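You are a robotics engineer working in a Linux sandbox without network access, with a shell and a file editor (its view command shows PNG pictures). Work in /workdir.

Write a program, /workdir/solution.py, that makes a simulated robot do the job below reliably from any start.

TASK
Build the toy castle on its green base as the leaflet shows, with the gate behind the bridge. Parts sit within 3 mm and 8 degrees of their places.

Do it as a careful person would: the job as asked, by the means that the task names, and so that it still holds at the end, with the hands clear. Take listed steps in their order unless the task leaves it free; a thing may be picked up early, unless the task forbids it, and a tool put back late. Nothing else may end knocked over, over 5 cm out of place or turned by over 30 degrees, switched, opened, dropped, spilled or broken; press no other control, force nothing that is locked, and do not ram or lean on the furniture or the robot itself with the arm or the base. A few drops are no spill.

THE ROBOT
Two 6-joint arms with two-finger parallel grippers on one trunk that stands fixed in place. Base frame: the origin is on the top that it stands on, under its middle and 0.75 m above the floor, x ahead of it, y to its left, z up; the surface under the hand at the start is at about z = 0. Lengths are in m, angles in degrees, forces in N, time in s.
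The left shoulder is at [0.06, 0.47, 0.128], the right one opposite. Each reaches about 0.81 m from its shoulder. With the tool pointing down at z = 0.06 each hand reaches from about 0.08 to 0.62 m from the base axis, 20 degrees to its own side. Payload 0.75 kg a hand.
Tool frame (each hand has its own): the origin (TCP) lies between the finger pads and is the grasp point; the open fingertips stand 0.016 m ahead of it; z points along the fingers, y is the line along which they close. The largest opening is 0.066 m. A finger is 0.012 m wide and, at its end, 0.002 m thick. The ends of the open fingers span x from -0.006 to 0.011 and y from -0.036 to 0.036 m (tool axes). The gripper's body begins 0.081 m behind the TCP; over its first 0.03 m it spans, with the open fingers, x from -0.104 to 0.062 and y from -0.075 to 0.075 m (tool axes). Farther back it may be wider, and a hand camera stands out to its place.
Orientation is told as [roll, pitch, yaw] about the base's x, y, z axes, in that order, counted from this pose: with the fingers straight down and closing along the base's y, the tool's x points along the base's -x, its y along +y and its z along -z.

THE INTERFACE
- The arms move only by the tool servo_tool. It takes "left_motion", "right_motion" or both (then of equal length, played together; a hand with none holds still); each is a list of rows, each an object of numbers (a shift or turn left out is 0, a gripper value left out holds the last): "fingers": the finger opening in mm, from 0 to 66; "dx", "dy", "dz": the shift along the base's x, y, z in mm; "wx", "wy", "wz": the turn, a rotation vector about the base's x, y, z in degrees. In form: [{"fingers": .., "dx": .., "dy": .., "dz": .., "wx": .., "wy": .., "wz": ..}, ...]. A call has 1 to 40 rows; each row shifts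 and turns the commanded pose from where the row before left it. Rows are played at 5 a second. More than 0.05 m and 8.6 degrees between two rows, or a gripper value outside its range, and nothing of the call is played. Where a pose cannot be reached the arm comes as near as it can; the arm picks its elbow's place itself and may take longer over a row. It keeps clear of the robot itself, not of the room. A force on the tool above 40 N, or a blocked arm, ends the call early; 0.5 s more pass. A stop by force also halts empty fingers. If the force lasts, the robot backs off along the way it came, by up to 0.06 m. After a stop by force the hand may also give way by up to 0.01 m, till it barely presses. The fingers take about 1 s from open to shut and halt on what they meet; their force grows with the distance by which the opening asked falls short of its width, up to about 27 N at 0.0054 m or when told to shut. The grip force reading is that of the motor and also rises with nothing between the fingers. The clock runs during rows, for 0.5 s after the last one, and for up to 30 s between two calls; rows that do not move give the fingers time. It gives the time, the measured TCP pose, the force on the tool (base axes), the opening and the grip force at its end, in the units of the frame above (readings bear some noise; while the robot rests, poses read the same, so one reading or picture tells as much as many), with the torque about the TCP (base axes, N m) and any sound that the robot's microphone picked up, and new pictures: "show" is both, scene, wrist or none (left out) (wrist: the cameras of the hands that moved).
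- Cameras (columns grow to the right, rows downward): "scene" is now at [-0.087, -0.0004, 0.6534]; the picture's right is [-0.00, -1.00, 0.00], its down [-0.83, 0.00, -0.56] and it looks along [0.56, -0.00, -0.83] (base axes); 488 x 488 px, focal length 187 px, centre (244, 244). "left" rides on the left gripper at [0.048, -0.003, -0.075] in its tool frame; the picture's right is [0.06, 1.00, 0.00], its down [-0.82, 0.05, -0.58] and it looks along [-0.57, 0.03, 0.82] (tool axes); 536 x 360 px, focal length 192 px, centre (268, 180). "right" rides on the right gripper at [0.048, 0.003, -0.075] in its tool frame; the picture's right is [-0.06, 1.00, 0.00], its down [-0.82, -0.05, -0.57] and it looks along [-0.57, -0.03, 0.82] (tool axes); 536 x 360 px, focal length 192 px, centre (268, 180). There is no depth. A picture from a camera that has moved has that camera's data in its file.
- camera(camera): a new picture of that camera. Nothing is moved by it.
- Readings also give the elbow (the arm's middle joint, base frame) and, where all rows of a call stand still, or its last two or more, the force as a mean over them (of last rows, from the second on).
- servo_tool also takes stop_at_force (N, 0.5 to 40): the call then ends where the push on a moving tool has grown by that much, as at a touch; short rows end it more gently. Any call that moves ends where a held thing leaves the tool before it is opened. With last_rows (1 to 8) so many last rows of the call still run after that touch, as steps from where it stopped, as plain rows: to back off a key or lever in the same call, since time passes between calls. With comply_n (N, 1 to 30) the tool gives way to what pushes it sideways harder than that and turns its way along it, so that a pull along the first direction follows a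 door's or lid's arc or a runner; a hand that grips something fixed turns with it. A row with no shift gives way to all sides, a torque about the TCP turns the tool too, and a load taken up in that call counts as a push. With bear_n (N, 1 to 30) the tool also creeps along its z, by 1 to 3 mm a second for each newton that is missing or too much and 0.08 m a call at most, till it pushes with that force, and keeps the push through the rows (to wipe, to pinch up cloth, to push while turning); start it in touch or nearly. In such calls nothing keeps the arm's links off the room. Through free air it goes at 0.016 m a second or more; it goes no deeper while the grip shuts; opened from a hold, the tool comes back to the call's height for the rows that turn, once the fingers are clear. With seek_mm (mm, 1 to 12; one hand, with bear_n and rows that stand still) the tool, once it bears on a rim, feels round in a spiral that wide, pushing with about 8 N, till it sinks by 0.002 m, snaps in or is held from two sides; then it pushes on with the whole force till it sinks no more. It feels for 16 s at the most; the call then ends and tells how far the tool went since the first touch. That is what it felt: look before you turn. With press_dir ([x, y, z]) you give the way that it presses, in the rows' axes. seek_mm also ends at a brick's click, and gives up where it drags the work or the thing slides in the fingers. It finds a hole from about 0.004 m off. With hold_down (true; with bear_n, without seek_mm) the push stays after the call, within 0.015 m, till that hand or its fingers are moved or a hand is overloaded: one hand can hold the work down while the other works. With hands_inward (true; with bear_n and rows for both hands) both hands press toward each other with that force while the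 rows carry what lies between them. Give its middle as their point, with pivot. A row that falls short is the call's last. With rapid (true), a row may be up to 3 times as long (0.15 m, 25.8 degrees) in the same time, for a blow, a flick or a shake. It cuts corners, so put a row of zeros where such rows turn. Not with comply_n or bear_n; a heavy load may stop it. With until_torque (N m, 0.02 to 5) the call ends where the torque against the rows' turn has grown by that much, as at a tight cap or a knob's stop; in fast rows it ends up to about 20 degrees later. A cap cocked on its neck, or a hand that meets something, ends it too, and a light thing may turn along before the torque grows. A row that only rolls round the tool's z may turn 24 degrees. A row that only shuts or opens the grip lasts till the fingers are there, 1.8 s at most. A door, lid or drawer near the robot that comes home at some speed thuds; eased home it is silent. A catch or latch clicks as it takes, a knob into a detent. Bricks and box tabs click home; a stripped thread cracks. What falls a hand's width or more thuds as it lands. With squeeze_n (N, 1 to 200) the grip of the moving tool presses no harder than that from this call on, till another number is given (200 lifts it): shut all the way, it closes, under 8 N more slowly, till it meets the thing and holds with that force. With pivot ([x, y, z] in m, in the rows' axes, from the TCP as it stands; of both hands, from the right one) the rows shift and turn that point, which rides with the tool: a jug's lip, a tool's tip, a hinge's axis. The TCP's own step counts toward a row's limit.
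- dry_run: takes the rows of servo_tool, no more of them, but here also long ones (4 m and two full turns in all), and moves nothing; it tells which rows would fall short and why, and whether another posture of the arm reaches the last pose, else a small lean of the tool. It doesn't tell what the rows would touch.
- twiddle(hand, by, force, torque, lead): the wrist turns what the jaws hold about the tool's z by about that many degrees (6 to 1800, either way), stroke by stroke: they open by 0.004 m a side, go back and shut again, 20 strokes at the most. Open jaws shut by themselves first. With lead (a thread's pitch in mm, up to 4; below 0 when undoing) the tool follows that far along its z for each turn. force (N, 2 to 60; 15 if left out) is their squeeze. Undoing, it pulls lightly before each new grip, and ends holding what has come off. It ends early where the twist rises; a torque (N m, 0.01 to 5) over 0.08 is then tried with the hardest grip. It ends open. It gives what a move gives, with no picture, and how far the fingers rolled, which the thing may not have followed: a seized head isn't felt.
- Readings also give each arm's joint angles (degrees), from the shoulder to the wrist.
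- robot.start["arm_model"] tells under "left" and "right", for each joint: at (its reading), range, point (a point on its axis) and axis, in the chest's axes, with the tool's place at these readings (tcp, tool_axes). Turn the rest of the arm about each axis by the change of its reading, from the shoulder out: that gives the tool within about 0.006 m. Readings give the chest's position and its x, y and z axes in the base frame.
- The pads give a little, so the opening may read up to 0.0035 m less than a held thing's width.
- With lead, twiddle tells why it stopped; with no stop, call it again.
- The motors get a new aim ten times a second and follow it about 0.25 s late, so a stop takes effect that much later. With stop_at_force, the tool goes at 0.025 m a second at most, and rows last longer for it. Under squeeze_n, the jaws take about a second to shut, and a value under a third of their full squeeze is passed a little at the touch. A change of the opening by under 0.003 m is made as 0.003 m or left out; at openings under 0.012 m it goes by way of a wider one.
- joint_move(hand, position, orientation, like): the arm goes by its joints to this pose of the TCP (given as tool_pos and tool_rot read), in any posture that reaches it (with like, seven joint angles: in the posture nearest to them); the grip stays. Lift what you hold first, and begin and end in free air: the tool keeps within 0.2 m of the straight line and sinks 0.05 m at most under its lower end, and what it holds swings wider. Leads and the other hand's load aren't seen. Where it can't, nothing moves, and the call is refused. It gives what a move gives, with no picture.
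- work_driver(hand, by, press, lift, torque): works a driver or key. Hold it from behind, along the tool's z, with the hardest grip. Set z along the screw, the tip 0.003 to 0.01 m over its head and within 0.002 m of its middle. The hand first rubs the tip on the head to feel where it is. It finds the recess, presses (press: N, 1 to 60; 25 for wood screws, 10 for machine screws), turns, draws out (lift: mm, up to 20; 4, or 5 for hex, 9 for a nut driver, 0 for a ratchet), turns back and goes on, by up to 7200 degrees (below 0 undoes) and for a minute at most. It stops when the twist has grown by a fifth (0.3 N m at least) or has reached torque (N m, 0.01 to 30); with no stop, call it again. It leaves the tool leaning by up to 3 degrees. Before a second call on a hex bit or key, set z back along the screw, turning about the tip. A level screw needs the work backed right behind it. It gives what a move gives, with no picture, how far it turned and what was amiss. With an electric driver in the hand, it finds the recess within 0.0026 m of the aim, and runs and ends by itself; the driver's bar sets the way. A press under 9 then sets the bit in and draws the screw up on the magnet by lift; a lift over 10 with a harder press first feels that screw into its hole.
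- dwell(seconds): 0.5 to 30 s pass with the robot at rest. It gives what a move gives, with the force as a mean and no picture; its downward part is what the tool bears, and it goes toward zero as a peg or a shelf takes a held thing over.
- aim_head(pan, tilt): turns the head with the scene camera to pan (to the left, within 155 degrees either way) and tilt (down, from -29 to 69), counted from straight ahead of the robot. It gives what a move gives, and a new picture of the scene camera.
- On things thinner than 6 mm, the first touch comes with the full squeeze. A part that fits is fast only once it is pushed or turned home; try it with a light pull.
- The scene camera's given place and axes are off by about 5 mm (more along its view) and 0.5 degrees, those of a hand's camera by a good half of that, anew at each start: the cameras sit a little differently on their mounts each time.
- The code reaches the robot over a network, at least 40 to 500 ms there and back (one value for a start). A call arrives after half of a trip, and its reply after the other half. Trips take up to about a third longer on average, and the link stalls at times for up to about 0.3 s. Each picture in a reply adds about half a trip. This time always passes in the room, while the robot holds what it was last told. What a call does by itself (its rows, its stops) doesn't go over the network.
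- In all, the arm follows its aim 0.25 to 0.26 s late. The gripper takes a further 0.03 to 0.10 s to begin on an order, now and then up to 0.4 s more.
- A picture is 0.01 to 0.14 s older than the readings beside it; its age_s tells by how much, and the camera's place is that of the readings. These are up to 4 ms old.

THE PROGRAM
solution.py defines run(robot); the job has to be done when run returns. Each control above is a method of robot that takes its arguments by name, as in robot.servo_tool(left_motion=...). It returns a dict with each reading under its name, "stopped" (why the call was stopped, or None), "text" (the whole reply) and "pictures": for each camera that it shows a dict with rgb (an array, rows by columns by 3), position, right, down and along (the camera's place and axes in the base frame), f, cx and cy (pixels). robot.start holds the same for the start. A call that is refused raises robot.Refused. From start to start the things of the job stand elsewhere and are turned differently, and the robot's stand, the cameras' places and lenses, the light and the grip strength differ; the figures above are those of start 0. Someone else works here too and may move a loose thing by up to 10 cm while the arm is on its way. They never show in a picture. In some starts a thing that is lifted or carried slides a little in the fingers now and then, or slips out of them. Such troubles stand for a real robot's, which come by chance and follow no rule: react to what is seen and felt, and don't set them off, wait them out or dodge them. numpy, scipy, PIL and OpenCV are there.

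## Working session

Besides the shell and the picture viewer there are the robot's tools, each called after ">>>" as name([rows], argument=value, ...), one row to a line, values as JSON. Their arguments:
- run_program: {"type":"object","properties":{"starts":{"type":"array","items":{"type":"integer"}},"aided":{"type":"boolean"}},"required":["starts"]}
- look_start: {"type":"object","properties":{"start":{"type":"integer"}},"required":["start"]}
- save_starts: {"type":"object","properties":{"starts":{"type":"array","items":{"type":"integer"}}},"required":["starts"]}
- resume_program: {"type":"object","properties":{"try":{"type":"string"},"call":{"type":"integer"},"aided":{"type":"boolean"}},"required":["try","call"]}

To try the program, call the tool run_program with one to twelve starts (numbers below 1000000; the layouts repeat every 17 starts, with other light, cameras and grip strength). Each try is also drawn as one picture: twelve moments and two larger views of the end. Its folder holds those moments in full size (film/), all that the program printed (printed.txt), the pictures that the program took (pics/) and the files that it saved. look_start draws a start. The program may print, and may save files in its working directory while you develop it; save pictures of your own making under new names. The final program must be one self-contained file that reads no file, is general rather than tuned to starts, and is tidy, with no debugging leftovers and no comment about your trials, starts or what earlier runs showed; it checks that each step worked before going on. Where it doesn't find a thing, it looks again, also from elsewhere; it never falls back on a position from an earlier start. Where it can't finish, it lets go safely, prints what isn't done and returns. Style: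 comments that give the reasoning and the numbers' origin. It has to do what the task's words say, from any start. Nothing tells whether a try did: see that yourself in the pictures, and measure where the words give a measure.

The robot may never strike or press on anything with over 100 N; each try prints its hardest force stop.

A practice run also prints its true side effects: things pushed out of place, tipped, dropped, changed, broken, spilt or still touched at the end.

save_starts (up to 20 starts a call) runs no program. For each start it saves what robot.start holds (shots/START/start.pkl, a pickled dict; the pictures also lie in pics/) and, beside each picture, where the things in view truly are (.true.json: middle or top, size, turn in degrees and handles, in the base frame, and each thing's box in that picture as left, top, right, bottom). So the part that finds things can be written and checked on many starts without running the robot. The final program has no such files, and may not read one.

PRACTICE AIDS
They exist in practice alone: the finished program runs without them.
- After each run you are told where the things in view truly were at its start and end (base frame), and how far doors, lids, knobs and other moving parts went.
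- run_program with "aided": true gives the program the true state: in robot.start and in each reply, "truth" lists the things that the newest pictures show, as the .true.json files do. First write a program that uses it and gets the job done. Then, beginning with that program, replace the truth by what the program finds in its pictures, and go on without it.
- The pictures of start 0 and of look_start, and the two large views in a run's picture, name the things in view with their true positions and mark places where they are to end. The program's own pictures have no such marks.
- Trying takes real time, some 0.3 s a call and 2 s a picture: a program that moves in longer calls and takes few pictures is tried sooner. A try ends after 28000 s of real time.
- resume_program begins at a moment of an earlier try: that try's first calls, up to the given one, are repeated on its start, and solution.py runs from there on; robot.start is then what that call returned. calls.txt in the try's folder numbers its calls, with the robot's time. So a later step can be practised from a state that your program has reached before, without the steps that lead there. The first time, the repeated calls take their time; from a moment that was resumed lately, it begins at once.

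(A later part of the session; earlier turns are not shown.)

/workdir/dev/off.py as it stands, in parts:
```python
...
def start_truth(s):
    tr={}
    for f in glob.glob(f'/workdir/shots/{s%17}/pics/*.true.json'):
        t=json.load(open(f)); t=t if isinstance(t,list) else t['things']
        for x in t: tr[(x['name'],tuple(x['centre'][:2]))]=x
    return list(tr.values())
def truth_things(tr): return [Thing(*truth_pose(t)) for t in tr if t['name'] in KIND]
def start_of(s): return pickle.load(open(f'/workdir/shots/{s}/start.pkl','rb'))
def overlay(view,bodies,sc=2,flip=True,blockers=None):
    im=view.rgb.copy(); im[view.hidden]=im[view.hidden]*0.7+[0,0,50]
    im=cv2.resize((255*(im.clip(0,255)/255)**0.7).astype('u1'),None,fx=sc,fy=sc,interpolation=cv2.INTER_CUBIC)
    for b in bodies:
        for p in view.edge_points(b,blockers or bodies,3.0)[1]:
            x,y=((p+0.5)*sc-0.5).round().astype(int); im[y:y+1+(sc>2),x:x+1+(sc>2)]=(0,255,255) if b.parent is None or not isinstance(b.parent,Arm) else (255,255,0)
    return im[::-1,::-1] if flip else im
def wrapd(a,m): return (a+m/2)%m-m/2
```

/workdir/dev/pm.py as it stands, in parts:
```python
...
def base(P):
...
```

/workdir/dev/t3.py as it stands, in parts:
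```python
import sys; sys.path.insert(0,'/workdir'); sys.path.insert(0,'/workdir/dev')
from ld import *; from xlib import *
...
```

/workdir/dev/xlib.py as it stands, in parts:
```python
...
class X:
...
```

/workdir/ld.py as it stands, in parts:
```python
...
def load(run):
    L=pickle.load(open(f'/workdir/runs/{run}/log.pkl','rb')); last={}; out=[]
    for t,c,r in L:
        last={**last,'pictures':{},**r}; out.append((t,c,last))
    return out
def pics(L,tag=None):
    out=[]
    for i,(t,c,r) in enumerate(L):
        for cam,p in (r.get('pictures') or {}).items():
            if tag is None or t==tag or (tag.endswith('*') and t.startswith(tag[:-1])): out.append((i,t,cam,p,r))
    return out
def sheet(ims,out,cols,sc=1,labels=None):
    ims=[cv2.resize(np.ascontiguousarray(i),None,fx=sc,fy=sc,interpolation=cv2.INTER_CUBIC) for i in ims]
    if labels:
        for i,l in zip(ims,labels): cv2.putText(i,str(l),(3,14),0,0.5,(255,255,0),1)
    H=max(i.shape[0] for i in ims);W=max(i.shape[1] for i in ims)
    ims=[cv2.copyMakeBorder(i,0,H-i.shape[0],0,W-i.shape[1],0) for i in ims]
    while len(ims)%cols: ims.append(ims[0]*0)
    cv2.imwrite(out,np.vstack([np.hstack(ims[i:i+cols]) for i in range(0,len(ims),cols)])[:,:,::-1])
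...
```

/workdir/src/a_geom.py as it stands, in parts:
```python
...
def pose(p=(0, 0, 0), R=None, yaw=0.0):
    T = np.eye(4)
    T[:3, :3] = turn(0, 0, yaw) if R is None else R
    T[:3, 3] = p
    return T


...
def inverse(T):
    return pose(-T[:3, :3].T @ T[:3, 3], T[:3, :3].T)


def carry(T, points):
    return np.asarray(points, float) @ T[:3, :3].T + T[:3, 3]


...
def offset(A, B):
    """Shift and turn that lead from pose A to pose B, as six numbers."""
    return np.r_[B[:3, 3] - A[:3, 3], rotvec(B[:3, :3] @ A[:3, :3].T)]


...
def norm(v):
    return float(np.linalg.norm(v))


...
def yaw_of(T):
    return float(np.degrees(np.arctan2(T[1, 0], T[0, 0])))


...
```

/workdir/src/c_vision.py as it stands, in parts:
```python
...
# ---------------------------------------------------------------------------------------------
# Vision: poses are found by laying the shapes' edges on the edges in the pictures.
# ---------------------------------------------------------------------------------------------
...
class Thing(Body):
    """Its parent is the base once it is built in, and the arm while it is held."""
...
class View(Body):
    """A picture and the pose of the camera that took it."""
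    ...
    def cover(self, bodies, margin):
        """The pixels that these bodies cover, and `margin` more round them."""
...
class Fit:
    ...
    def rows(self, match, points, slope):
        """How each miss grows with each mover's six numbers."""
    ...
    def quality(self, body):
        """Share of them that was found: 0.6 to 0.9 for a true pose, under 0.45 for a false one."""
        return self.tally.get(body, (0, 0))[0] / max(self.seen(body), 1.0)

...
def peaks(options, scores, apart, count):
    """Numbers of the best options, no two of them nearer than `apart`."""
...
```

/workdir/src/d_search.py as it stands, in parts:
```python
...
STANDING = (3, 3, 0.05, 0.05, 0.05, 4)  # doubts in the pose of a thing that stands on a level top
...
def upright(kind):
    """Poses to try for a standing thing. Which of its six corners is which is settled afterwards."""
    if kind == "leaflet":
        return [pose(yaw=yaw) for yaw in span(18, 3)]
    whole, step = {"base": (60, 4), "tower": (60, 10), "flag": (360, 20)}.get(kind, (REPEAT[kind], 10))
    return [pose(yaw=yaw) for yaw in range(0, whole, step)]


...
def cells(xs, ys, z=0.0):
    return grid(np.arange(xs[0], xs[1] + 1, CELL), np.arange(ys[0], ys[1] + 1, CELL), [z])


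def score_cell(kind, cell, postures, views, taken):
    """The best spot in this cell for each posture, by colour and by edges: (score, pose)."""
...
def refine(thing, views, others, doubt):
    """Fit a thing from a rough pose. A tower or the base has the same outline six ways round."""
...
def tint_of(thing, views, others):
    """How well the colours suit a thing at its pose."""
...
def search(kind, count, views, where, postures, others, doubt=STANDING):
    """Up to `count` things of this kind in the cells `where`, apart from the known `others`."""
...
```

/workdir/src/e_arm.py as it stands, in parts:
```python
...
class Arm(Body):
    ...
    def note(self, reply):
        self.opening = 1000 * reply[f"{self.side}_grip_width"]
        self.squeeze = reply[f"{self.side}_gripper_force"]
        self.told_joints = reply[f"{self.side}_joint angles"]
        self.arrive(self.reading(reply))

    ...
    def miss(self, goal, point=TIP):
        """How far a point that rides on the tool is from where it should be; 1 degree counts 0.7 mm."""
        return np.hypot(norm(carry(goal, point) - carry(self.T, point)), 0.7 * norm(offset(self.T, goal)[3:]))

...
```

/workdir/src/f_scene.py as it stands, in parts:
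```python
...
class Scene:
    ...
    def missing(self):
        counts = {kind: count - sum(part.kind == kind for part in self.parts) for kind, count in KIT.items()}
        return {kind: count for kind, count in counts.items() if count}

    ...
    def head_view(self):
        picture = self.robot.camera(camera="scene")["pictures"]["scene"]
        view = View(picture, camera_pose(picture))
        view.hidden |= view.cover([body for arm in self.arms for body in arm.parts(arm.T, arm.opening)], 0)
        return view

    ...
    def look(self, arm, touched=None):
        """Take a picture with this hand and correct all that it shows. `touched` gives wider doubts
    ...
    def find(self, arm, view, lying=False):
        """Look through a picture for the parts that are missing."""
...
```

View /workdir/tmp/a.png

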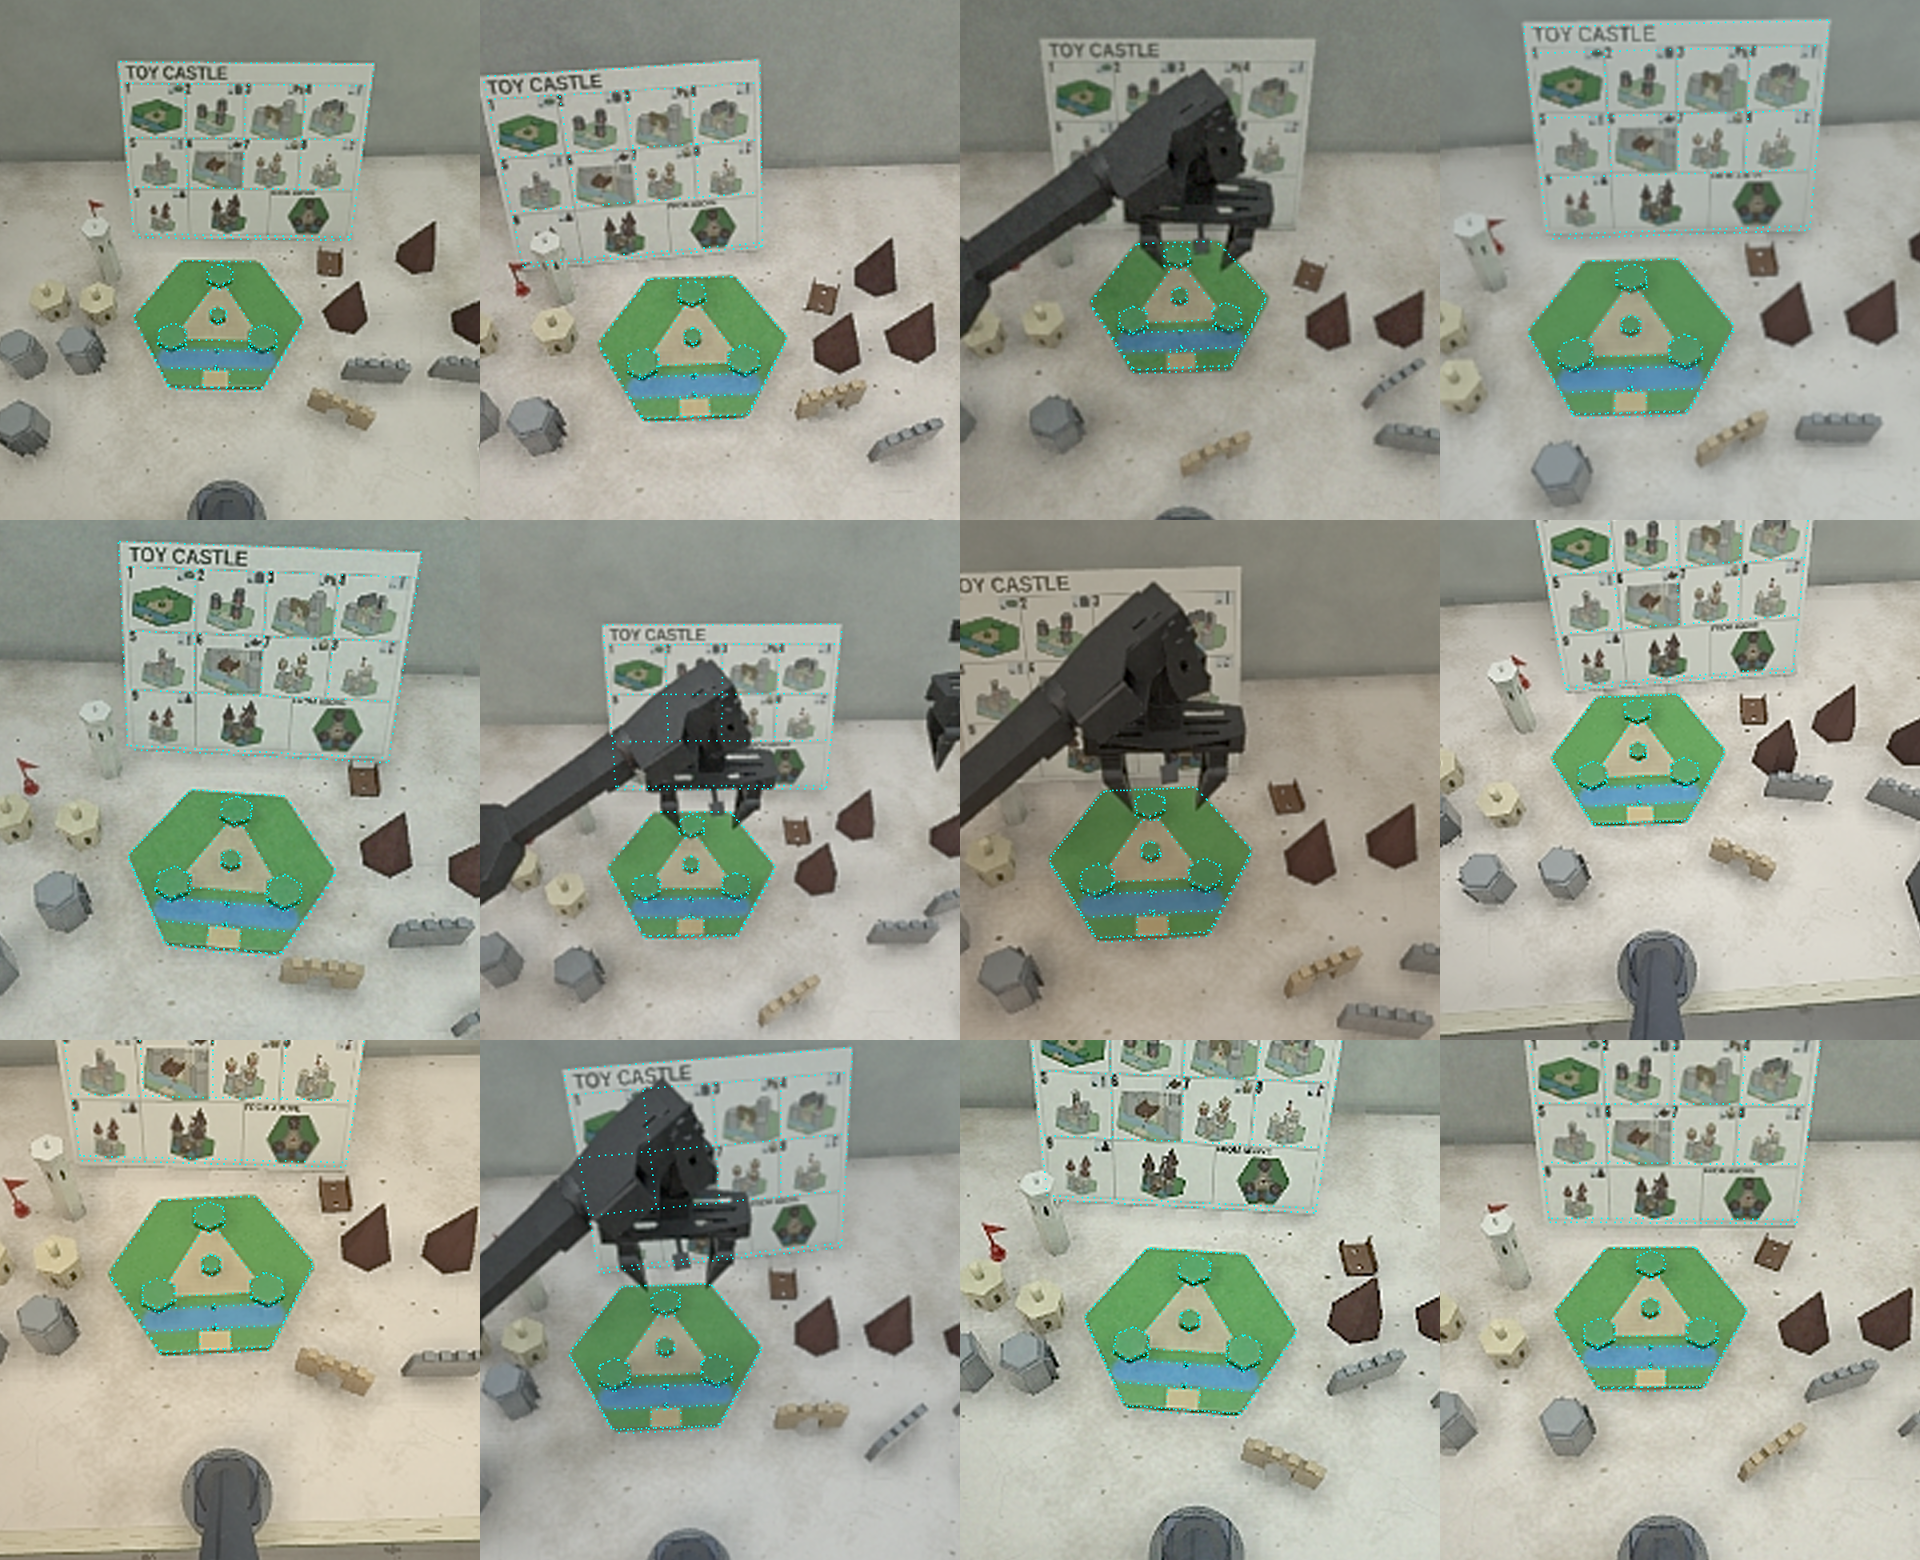

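```bash
cd /workdir; cat > tmp/v.py <<'E'
import sys; sys.path.insert(0,'/workdir/dev')
import os; os.environ['TRACE']='1'
from off import *
run=sys.argv[1]; L=ld.load(run); s=int(run.split('start')[1]); TT=truth_things(start_truth(s))
class R:
    start=L[0][2]
    def camera(self,camera): return {'pictures':{camera:self.p}}
r=R(); S=Scene(r)
P=ld.pics(L,'scene')[0]; r.p=P[3]
for a in S.arms: a.note(P[4])
v=S.head_view()
S.base=search('base',1,[v],cells((195,470),(-137.5,138)),upright('base'),[])[0]
S.fixtures+=search('leaflet',1,[v],cells((415,640),(-165,220)),upright('leaflet'),[S.base])
ims=[]; PP=ld.pics(L,'cal')
for k in [0,1,2,9,10,11,12,16,17,18,25,26,27,28]:
    i,t,h,p,rep=PP[k]; r.p=p
    for a in S.arms: a.note(rep)
    a=S.arms[h=='right']; t0=time.time()
    v,f=S.look(a); t1=time.time(); S.find(a,v); print('   time',round(t1-t0,1),round(time.time()-t1,1),S.missing())
    ims.append(overlay(v,[S.base]+S.parts,1))
tb=[x for x in TT if x.kind=='base'][0]; A=tb.T@inverse(S.base.T); print('frame',offset(S.base.T,tb.T))
for p in S.parts:
    T=A@p.T; t=min((x for x in TT if x.kind==p.kind),key=lambda x:norm(x.T[:3,3]-T[:3,3]),default=None)
    print(p.kind,p.sightings,None if t is None else (T[:3,3]-t.T[:3,3],round(wrapd(yaw_of(T)-yaw_of(t.T),REPEAT[p.kind]),1)))
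for a in S.arms: print(a.flaws)
ld.sheet(ims,'/workdir/tmp/a.png',4,0.9)
E
python tmp/v.py 005_start5
```

```text
mount left [ 52.98  -3.47 -79.14] [np.float64(0.95), np.float64(0.9)]
mount right [ 49.29   4.74 -80.47] [np.float64(0.9), np.float64(0.91)]
 look left moved [ 4.3  -2.45 -4.65  1.18 -2.54  2.94] base:0.91/1335
  found gate [ 112.9  -118.68   -0.  ] 119 lean 0
  found keep [446.81 208.29  -0.  ] 9 lean 0
  found bridge [ 423.37 -181.13    0.  ] 0 lean 0
  found flag [417.94 310.45   0.  ] -86 lean 0
   time 0.3 1.7 {'roof': 3, 'tower': 3, 'turret': 3, 'battlement': 2}
 look left moved [-0.78  0.2  -0.42  0.02  0.03 -0.11] base:0.89/1225 brid:0.73/20 flag:0.83/75
  found roof [ 326.45 -200.43   -0.01] 40 lean 0
  found turret [287.42 211.66   0.  ] 22 lean 0
  found turret [338.34 295.81   0.  ] -2 lean 0
  found battlement [171.17 259.01   0.  ] 38 lean 0
  found battlement [246.28 373.15  -0.  ] 30 lean 0
   time 0.1 1.0 {'roof': 2, 'tower': 3, 'turret': 1}
 look left moved [ 3.06  0.24  0.55 -0.02  0.18  0.2 ] base:0.87/875 keep:0.69/162 roof:0.78/168 turr:0.79/171 batt:0.09/236
  recheck battlement [171.17 259.47   0.  ] 0.09 -> 0.45 tint 0.00 [  6.55  16.41  -0.05  -0.03   0.07 -23.6 ]
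  found tower [154.14 173.54  -0.01] -49 lean 0
   time 0.2 0.8 {'roof': 2, 'tower': 2, 'turret': 1, 'battlement': 1}
 look left moved [ 1.3   0.06 -1.22 -0.14  0.17 -0.03] keep:0.78/247 flag:0.74/23 turr:0.84/176 turr:0.78/209 batt:0.12/418 towe:0.89/226
  recheck battlement [246.78 373.03  -0.  ] 0.11 -> 0.13 tint 0.74 [ 22.03  12.93   0.02   0.01  -0.01 -18.94]
  found tower [178.49 293.71   0.01] 52 lean 0
  found turret [397.1  409.16  -0.  ] 16 lean 0
   time 0.4 0.9 {'roof': 2, 'tower': 1, 'battlement': 2}
 look left moved [-0.54 -0.41 -1.01 -0.01 -0.14 -0.  ] base:0.81/1129 keep:0.79/130 flag:0.86/78 turr:0.81/211 turr:0.83/230 towe:0.74/158 towe:0.76/309 turr:0.78/187
  found tower [259.92 405.83  -0.  ] -83 lean 0
   time 0.2 0.5 {'roof': 2, 'battlement': 2}
 look left moved [-1.12 -0.83  0.08 -0.13 -0.25  0.08] base:0.83/185 keep:0.80/490 turr:0.85/168 turr:0.74/66 towe:0.73/197 towe:0.69/158 turr:0.83/94 towe:0.47/158
  recheck tower [261.7  406.81  -0.  ] 0.52 -> 0.73 tint 0.77 [  3.43  -0.85   0.04   0.01   0.01 -17.95]
   time 0.3 0.3 {'roof': 2, 'battlement': 2}
 look left moved [ 0.15  0.31  0.42  0.06 -0.    0.11] keep:0.84/293 flag:0.81/14 turr:0.83/170 turr:0.83/187 towe:0.60/112 turr:0.86/146 towe:0.57/183
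   time 0.1 0.3 {'roof': 2, 'battlement': 2}
 look right moved [ 6.5  -9.56  1.61 -0.96  2.28  0.59] base:0.87/842 brid:0.75/14 roof:0.82/314 towe:0.75/296
  found roof [ 439.33 -296.95   -0.  ] 39 lean 0
   time 0.3 0.3 {'roof': 1, 'battlement': 2}
 look right moved [ 0.81  1.25 -1.08 -0.21  0.42 -0.04] base:0.88/1171 gate:0.76/183 roof:0.91/69 turr:0.84/182 turr:0.69/20 towe:0.47/127
  recheck tower [154.12 174.01  -0.01] 0.47 -> 0.51 tint 0.82 [ 0.75  0.23 -0.   -0.    0.    9.67]
   time 0.3 0.2 {'roof': 1, 'battlement': 2}
 look right moved [-1.09 -0.12 -0.09 -0.17 -0.02 -0.02] base:0.84/846 gate:0.80/277 brid:0.87/209 roof:0.72/389 roof:0.62/362
   time 0.1 0.3 {'roof': 1, 'battlement': 2}
 look right moved [-0.93 -0.38  0.41 -0.11 -0.13 -0.  ] gate:0.89/222 brid:0.90/63 roof:0.79/294 roof:0.74/367
  found roof [ 396.88 -461.93   -0.  ] 39 lean 0
  found battlement [ 207.22 -306.48   -0.  ] 89 lean 0
  found battlement [ 262.97 -410.11   -0.  ] 107 lean 0
   time 0.1 0.7 {}
 look right moved [-0.8  -1.16  0.59 -0.08  0.01 -0.17] brid:0.79/122 roof:0.79/248 roof:0.62/131 roof:0.66/374 batt:0.69/170 batt:0.74/205
   time 0.1 0.0 {}
 look right moved [ 0.77  1.19  0.58 -0.17  0.23  0.14] base:0.85/1077 roof:0.77/268 roof:0.58/211 roof:0.80/149 batt:0.83/284 batt:0.74/173
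   time 0.1 0.0 {}
 look right moved [-0.97 -0.21 -0.16 -0.01 -0.05 -0.03] gate:0.78/83 roof:0.93/42 roof:0.71/346 roof:0.95/15 batt:0.61/169 batt:0.78/279
   time 0.1 0.0 {}
frame [-4.3  -0.44 -0.    0.   -0.01  0.79]
gate 4 (array([-1.08, -1.33, -0.06]), 1.1)
keep 5 (array([-2.76,  2.15,  0.03]), 0.8)
bridge 2 (array([ 2.66,  0.52, -0.  ]), 0.2)
flag 2 (array([-5.5 ,  1.21,  0.04]), 3.6)
roof 6 (array([ 2.16,  0.02, -0.03]), 1.0)
turret 6 (array([-2.14,  0.02,  0.  ]), 0.3)
turret 3 (array([-3.97,  1.63,  0.02]), 1.1)
tower 4 (array([-2.24, -0.25, -0.03]), 0.6)
tower 3 (array([-4.38, -1.82, -0.  ]), 1.2)
turret 3 (array([-5.87,  1.72,  0.04]), 1.8)
tower 1 (array([-5.24,  0.56,  0.05]), 60.8)
roof 5 (array([ 3.54, -0.41, -0.01]), 0.3)
roof 2 (array([ 4.4 , -2.47, -0.03]), 0.4)
battlement 3 (array([ 1.91, -2.42, -0.06]), 0.1)
battlement 3 (array([ 3.57, -2.82, -0.05]), 0.8)
[ 2.68 -1.01 -0.68  0.24 -0.58 -0.61 -0.01  0.42  0.19  2.35 -0.86 -2.99  0.82  0.43  0.06  0.12  0.02 -0.    0.01  0.02  0.04  0.    0.    0.01]
[ 7.35 -2.21  2.66  0.12  0.56 -0.78 -0.01 -0.2  -0.08  1.77  1.84 -1.83  0.43  0.03 -0.09 -0.04 -0.07 -0.   -0.28 -0.11 -0.05 -0.   -0.01 -0.  ]
```

```bash
cd /workdir; cat > dev/s1.py <<'E'
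"""lock recorded wrist views on the truth -> tmp/locked.pkl"""
import sys; sys.path.insert(0,'/workdir/dev')
import os; os.environ['TRACE']='0'
from off import *
class R:
    def camera(self,camera): return {'pictures':{camera:self.p}}
out=[]
def do(S,r,s,h,p,rep):
    r.p=p
    for a in S.arms: a.note(rep)
    a=S.arms[h=='right']; v,f=S.look(a)
    if f is None: return
    ok=[t for t in [S.base]+S.parts if f.seen(t)>70]
    if len(S.parts)<15 or not ok or np.mean([f.quality(t) for t in ok])<0.62: print('bad',s,h,len(S.parts)); return
    out.append((s,h,p,v.T.copy(),v.hidden.copy(),[(t.kind,t.T.copy(),f.seen(t),f.quality(t)) for t in [S.base]+S.parts]))
def scene(r,s):
    S=Scene(r); TT=truth_things(start_truth(s)); S.base=[t for t in TT if t.kind=='base'][0]; S.parts=[t for t in TT if t is not S.base]; return S
for s in range(17):
    r=R(); r.start=start_of(s)
    for h in('left','right'):
        S=scene(r,s); n=len(S.parts)
        if n<15: print('few',s,n); S.parts+=[Thing('flag',pose((-900,0,0)))]*(15-n)
        do(S,r,s,h,r.start['pictures'][h],r.start)
for run in('005_start5','005_start8'):
    L=ld.load(run); s=int(run.split('start')[1]); r=R(); r.start=L[0][2]; S=scene(r,s)
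    for i,t,h,p,rep in ld.pics(L,'cal'): do(S,r,s,h,p,rep)
print(len(out)); pickle.dump(out,open('/workdir/tmp/locked.pkl','wb'))
Q={}
for o in out:
    for k,T,seen,q in o[5]:
        if seen>70: Q.setdefault(k,[]).append(q)
for k,q in Q.items(): print(k,len(q),np.percentile(q,[0,5,25,50,75,100]))
E
python dev/s1.py
cat > dev/s2.py <<'E'
"""search statistics on the locked views"""
import sys; sys.path.insert(0,'/workdir/dev')
import os; os.environ['TRACE']='0'
from off import *
import d_search
D=pickle.load(open('/workdir/tmp/locked.pkl','rb')); rows=[]; miss=[]; n=0
for vi,(s,h,p,T,hid,th) in enumerate(D):
    if vi%int(sys.argv[1]): continue
    v=View(p,T); v.hidden=hid; base=Thing('base',th[0][1])
    where=[c for c in TABLE if norm(c-T[:3,3])<450]
    for kind in KIT:
        taken={v:v.cover([],1)}
        g=[x for c in where for x in score_cell(kind,c,upright(kind),[v],taken)]
        marks=np.array([[*carry(X,SHAPES[kind].middle),*(25*X[:3,2])] for _,X in g]); got=set()
        for rank,k in enumerate(peaks(marks,[a for a,_ in g],14,2*KIT[kind]+4)):
            t=Thing(kind,g[k][1]); f=refine(t,[v],[base],STANDING); tint=tint_of(t,[v],[base])
            m=[j for j,x in enumerate(th) if x[0]==kind and norm(x[1][:3,3]-t.T[:3,3])<6 and abs(wrapd(yaw_of(x[1])-yaw_of(t.T),60 if kind=='tower' else REPEAT[kind]))<(8 if kind!='flag' else 20)]
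            got|=set(m); near=any(x[0]==kind and norm(x[1][:3,3]-t.T[:3,3])<35 for x in th)
            rows.append((vi,kind,1 if m else 2 if near else 0,rank,g[k][0],f.quality(t),f.seen(t),tint,t.T))
        for j,x in enumerate(th):
            if x[0]==kind and x[2]>100 and norm(x[1][:3,3]-T[:3,3])<430:
                n+=1
                if j not in got: miss.append((vi,kind,x[1][:3,3].round(),round(x[2]),round(x[3],2),round(tint_of(Thing(kind,x[1]),[v],[base]),2)))
pickle.dump(rows,open('/workdir/tmp/s2.pkl','wb'))
print('missed',len(miss),'of',n)
for m in miss: print(m)
for kind in KIT:
    for lab in(1,2,0):
        a=np.array([r[4:8] for r in rows if r[1]==kind and r[2]==lab and r[6]>60])
        if len(a): print(f'{kind:10}',lab,len(a),*np.percentile(a,[5,50,95] if lab==1 else [50,95,100],0).T)
E
time python dev/s2.py 2
```

```text
few 0 14
few 0 14
few 2 14
few 2 14
few 6 14
few 6 14
few 12 14
few 12 14
few 14 14
few 14 14
bad 15 right 15
97
turret 106 [0.62 0.73 0.77 0.8  0.84 1.  ]
keep 40 [0.61 0.65 0.73 0.78 0.82 0.85]
roof 133 [0.48 0.58 0.67 0.74 0.78 0.96]
bridge 30 [0.71 0.73 0.79 0.84 0.86 0.93]
base 58 [0.73 0.78 0.85 0.87 0.89 0.93]
battlement 45 [0.59 0.73 0.78 0.81 0.84 0.91]
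flag 12 [0.63 0.64 0.74 0.79 0.84 0.89]
tower 67 [0.47 0.59 0.67 0.74 0.8  0.97]
gate 23 [0.7  0.77 0.81 0.84 0.89 1.  ]
missed 16 of 181
(10, 'tower', array([174., 292.,  -0.]), 117, np.float64(0.92), 0.96)
(12, 'tower', array([173., 184.,   0.]), 129, np.float64(0.76), 0.54)
(16, 'turret', array([319., 220.,   0.]), 148, np.float64(0.83), 0.51)
(16, 'turret', array([324., 320.,   0.]), 172, np.float64(0.85), 0.83)
(16, 'flag', array([428., 295.,  -0.]), 117, np.float64(0.72), 0.94)
(20, 'turret', array([314., 215.,   0.]), 180, np.float64(0.77), 0.85)
(20, 'keep', array([437., 217.,  -0.]), 371, np.float64(0.81), 0.93)
(32, 'roof', array([ 327., -204.,   -0.]), 209, np.float64(0.48), 0.93)
(36, 'tower', array([150., 172.,  -0.]), 243, np.float64(0.76), 0.83)
(40, 'tower', array([150., 172.,  -0.]), 520, np.float64(0.81), 0.8)
(46, 'tower', array([174., 292.,   0.]), 137, np.float64(0.59), 0.74)
(56, 'bridge', array([ 421., -183.,    0.]), 144, np.float64(0.91), 0.45)
(62, 'battlement', array([ 204., -307.,   -0.]), 113, np.float64(0.75), 0.92)
(80, 'tower', array([220., 446.,   0.]), 241, np.float64(0.68), 0.86)
(82, 'battlement', array([ 150., -277.,    0.]), 121, np.float64(0.89), 0.93)
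(96, 'battlement', array([ 201., -444.,    0.]), 190, np.float64(0.86), 0.84)
roof       1 48 [0.32 0.42 0.51] [0.58 0.75 0.84] [156.9  278.41 437.13] [0.93 0.97 0.99]
roof       2 92 [0.16 0.34 0.37] [0.2  0.37 0.6 ] [286.65 470.51 554.87] [0.77 0.96 0.99]
roof       0 61 [0.1  0.18 0.2 ] [0.17 0.28 0.42] [326.37 463.97 534.28] [0.47 0.76 0.98]
tower      1 33 [0.38 0.47 0.57] [0.61 0.74 0.83] [137.07 234.76 606.85] [0.68 0.79 0.93]
tower      2 53 [0.2  0.4  0.47] [0.25 0.49 0.79] [175.41 522.69 606.73] [0.73 0.91 0.93]
tower      0 229 [0.17 0.26 0.32] [0.19 0.32 0.51] [292.92 561.98 734.66] [0.54 0.8  0.87]
turret     1 68 [0.31 0.44 0.51] [0.68 0.81 0.88] [109.29 232.66 376.22] [0.76 0.88 0.94]
turret     2 97 [0.19 0.28 0.35] [0.23 0.34 0.44] [211.92 383.86 450.5 ] [0.69 0.85 0.9 ]
turret     0 224 [0.19 0.28 0.32] [0.2  0.36 0.48] [165.91 331.47 408.72] [0.59 0.78 0.83]
gate       1 8 [0.32 0.42 0.51] [0.75 0.83 0.9 ] [103.93 290.58 514.9 ] [0.91 0.93 0.96]
gate       2 21 [0.23 0.28 0.31] [0.35 0.45 0.54] [211.36 503.14 512.61] [0.7  0.86 0.89]
gate       0 179 [0.18 0.25 0.33] [0.25 0.43 0.6 ] [238.02 441.97 581.14] [0.45 0.61 0.93]
battlement 1 16 [0.36 0.47 0.52] [0.72 0.8  0.88] [124.58 244.32 391.43] [0.8  0.91 0.95]
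battlement 2 38 [0.25 0.36 0.37] [0.31 0.45 0.49] [247.89 405.68 439.23] [0.81 0.92 0.96]
battlement 0 274 [0.22 0.29 0.33] [0.29 0.47 0.78] [206.26 429.62 612.58] [0.63 0.86 0.99]
keep       1 17 [0.35 0.4  0.45] [0.63 0.78 0.83] [173.41 255.25 501.69] [0.73 0.89 0.96]
keep       2 17 [0.33 0.43 0.45] [0.55 0.75 0.78] [361.38 507.73 632.14] [0.93 0.97 0.97]
keep       0 260 [0.27 0.33 0.39] [0.25 0.42 0.6 ] [320.34 644.04 767.36] [0.7  0.92 0.96]
bridge     1 10 [0.28 0.52 0.54] [0.67 0.81 0.88] [ 70.72 114.22 210.72] [0.75 0.84 0.89]
bridge     2 11 [0.26 0.32 0.32] [0.36 0.58 0.62] [129.83 211.7  215.15] [0.62 0.71 0.73]
bridge     0 142 [0.2  0.27 0.3 ] [0.2  0.29 0.37] [203.86 296.19 382.63] [0.6  0.71 0.75]
flag       1 3 [0.48 0.52 0.58] [0.66 0.7  0.8 ] [ 95.76 127.6  140.64] [0.91 0.95 0.96]
flag       2 17 [0.35 0.54 0.57] [0.59 0.82 0.88] [ 84.82 146.75 156.49] [0.88 0.94 0.94]
flag       0 123 [0.17 0.21 0.24] [0.19 0.28 0.4 ] [125.01 170.56 186.07] [0.51 0.6  0.62]
real	1m40.057s
user	1m39.230s
sys	0m0.147s
```

```bash
cd /workdir; cat > tmp/v.py <<'E'
import sys; sys.path.insert(0,'/workdir/dev')
import os; os.environ['TRACE']='0'
from off import *
D=pickle.load(open('/workdir/tmp/locked.pkl','rb')); rows=pickle.load(open('/workdir/tmp/s2.pkl','rb'))
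ims=[];lab=[]
def view(vi):
    s,h,p,T,hid,th=D[vi]; v=View(p,T); v.hidden=hid; return v
for vi,kind in [(16,'turret'),(20,'keep'),(36,'tower'),(40,'tower'),(80,'tower'),(96,'battlement')]:
    c=[r for r in rows if r[0]==vi and r[1]==kind]
    print(vi,kind,[(r[2],round(r[4],2),round(r[5],2),r[8][:2,3].round().tolist()) for r in c])
    ims.append(overlay(view(vi),[Thing(kind,r[8]) for r in c[:3]],1)); lab.append(f'{vi} {kind}')
for r in rows:
    if r[2]==0 and r[5]>0.55 and r[6]>60 and r[7]>0.45:
        print(r[:8]); ims.append(overlay(view(r[0]),[Thing(r[1],r[8])],1)); lab.append(f'{r[0]} false {r[1]}')
ld.sheet(ims[:15],'/workdir/tmp/a.png',3,1.2,lab)
E
python tmp/v.py
```

```text
16 turret [(1, np.float64(0.38), np.float64(0.73), [437.0, 420.0]), (2, np.float64(0.24), np.float64(0.25), [333.0, 318.0]), (2, np.float64(0.21), np.float64(0.13), [428.0, 441.0]), (2, np.float64(0.16), np.float64(0.26), [333.0, 331.0]), (2, np.float64(0.15), np.float64(0.16), [444.0, 439.0]), (2, np.float64(0.07), np.float64(0.18), [334.0, 218.0]), (2, np.float64(0.07), np.float64(0.21), [336.0, 201.0]), (0, np.float64(0.05), np.float64(0.15), [457.0, 382.0]), (0, np.float64(0.04), np.float64(0.08), [438.0, 381.0]), (0, np.float64(0.02), np.float64(0.14), [335.0, 187.0])]
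20 keep [(2, np.float64(0.4), np.float64(0.68), [436.0, 226.0]), (2, np.float64(0.33), np.float64(0.74), [440.0, 209.0]), (2, np.float64(0.32), np.float64(0.65), [445.0, 185.0]), (0, np.float64(0.31), np.float64(0.43), [455.0, 263.0]), (0, np.float64(0.29), np.float64(0.25), [445.0, 291.0]), (0, np.float64(0.28), np.float64(0.53), [461.0, 248.0])]
36 tower [(2, np.float64(0.25), np.float64(0.25), [156.0, 163.0]), (0, np.float64(0.23), np.float64(0.2), [23.0, 24.0]), (0, np.float64(0.22), np.float64(0.35), [186.0, 158.0]), (0, np.float64(0.19), np.float64(0.26), [570.0, 77.0]), (0, np.float64(0.18), np.float64(0.2), [50.0, -54.0]), (0, np.float64(0.18), np.float64(0.23), [552.0, 77.0]), (0, np.float64(0.18), np.float64(0.27), [600.0, 15.0]), (0, np.float64(0.17), np.float64(0.28), [35.0, -56.0]), (0, np.float64(0.16), np.float64(0.21), [553.0, 98.0]), (0, np.float64(0.16), np.float64(0.2), [598.0, 63.0])]
40 tower [(2, np.float64(0.44), np.float64(0.46), [150.0, 176.0]), (2, np.float64(0.39), np.float64(0.42), [151.0, 164.0]), (0, np.float64(0.2), np.float64(0.24), [169.0, 121.0]), (2, np.float64(0.2), np.float64(0.33), [167.0, 163.0]), (0, np.float64(0.11), np.float64(0.19), [169.0, 107.0]), (2, np.float64(0.1), np.float64(0.29), [172.0, 177.0]), (0, np.float64(0.09), np.float64(0.22), [174.0, 235.0]), (2, np.float64(0.08), np.float64(0.3), [177.0, 274.0]), (0, np.float64(0.05), np.float64(0.17), [180.0, 245.0])]
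80 tower [(1, np.float64(0.58), np.float64(0.61), [200.0, 313.0]), (1, np.float64(0.46), np.float64(0.63), [217.0, 224.0]), (2, np.float64(0.36), np.float64(0.42), [222.0, 448.0]), (2, np.float64(0.3), np.float64(0.42), [216.0, 439.0]), (0, np.float64(0.22), np.float64(0.29), [115.0, 392.0]), (2, np.float64(0.17), np.float64(0.15), [208.0, 331.0]), (0, np.float64(0.16), np.float64(0.18), [87.0, 383.0]), (2, np.float64(0.16), np.float64(0.13), [195.0, 334.0]), (0, np.float64(0.14), np.float64(0.14), [246.0, 317.0]), (0, np.float64(0.14), np.float64(0.15), [242.0, 293.0])]
96 battlement [(1, np.float64(0.36), np.float64(0.79), [149.0, -276.0]), (2, np.float64(0.26), np.float64(0.37), [205.0, -429.0]), (2, np.float64(0.26), np.float64(0.35), [135.0, -278.0]), (2, np.float64(0.25), np.float64(0.43), [194.0, -436.0]), (2, np.float64(0.24), np.float64(0.28), [170.0, -284.0]), (2, np.float64(0.22), np.float64(0.35), [224.0, -439.0]), (0, np.float64(0.21), np.float64(0.26), [566.0, -178.0]), (0, np.float64(0.21), np.float64(0.41), [527.0, -193.0])]
(6, 'keep', 0, 2, np.float64(0.3305601735563735), np.float64(0.5803182960705348), np.float64(459.53999999999996), 0.78867303599482)
(10, 'battlement', 0, 2, np.float64(0.1740110230289802), np.float64(0.681322479452763), np.float64(63.0), 0.9429154829545454)
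(20, 'gate', 0, 4, np.float64(0.11660679742089297), np.float64(0.571437795118937), np.float64(106.18600678163318), 0.5052065641983695)
(22, 'keep', 0, 2, np.float64(0.3666825983853522), np.float64(0.6017786607936527), np.float64(152.41179760661203), 0.8663033878102022)
(34, 'battlement', 0, 0, np.float64(0.22770935458301533), np.float64(0.5805644904875932), np.float64(72.61324283117658), 0.9129409790039062)
(54, 'battlement', 0, 6, np.float64(0.2629258576522395), np.float64(0.5938551755829036), np.float64(82.32), 0.7257156372070312)
(54, 'battlement', 0, 7, np.float64(0.2527813331602817), np.float64(0.6800412495864454), np.float64(102.0), 0.8944968639964789)
(66, 'battlement', 0, 4, np.float64(0.2270477029661646), np.float64(0.7769116583087339), np.float64(93.0), 0.9396421370967742)
(80, 'battlement', 0, 0, np.float64(0.24206998853008177), np.float64(0.6863148638310895), np.float64(117.0), 0.7554035186767578)
(82, 'gate', 0, 1, np.float64(0.3266142882101219), np.float64(0.576084486442892), np.float64(137.71227147124398), 0.9316050211588541)
(90, 'gate', 0, 2, np.float64(0.2709282513340875), np.float64(0.5988123850080636), np.float64(315.0), 0.6801197564423974)
```

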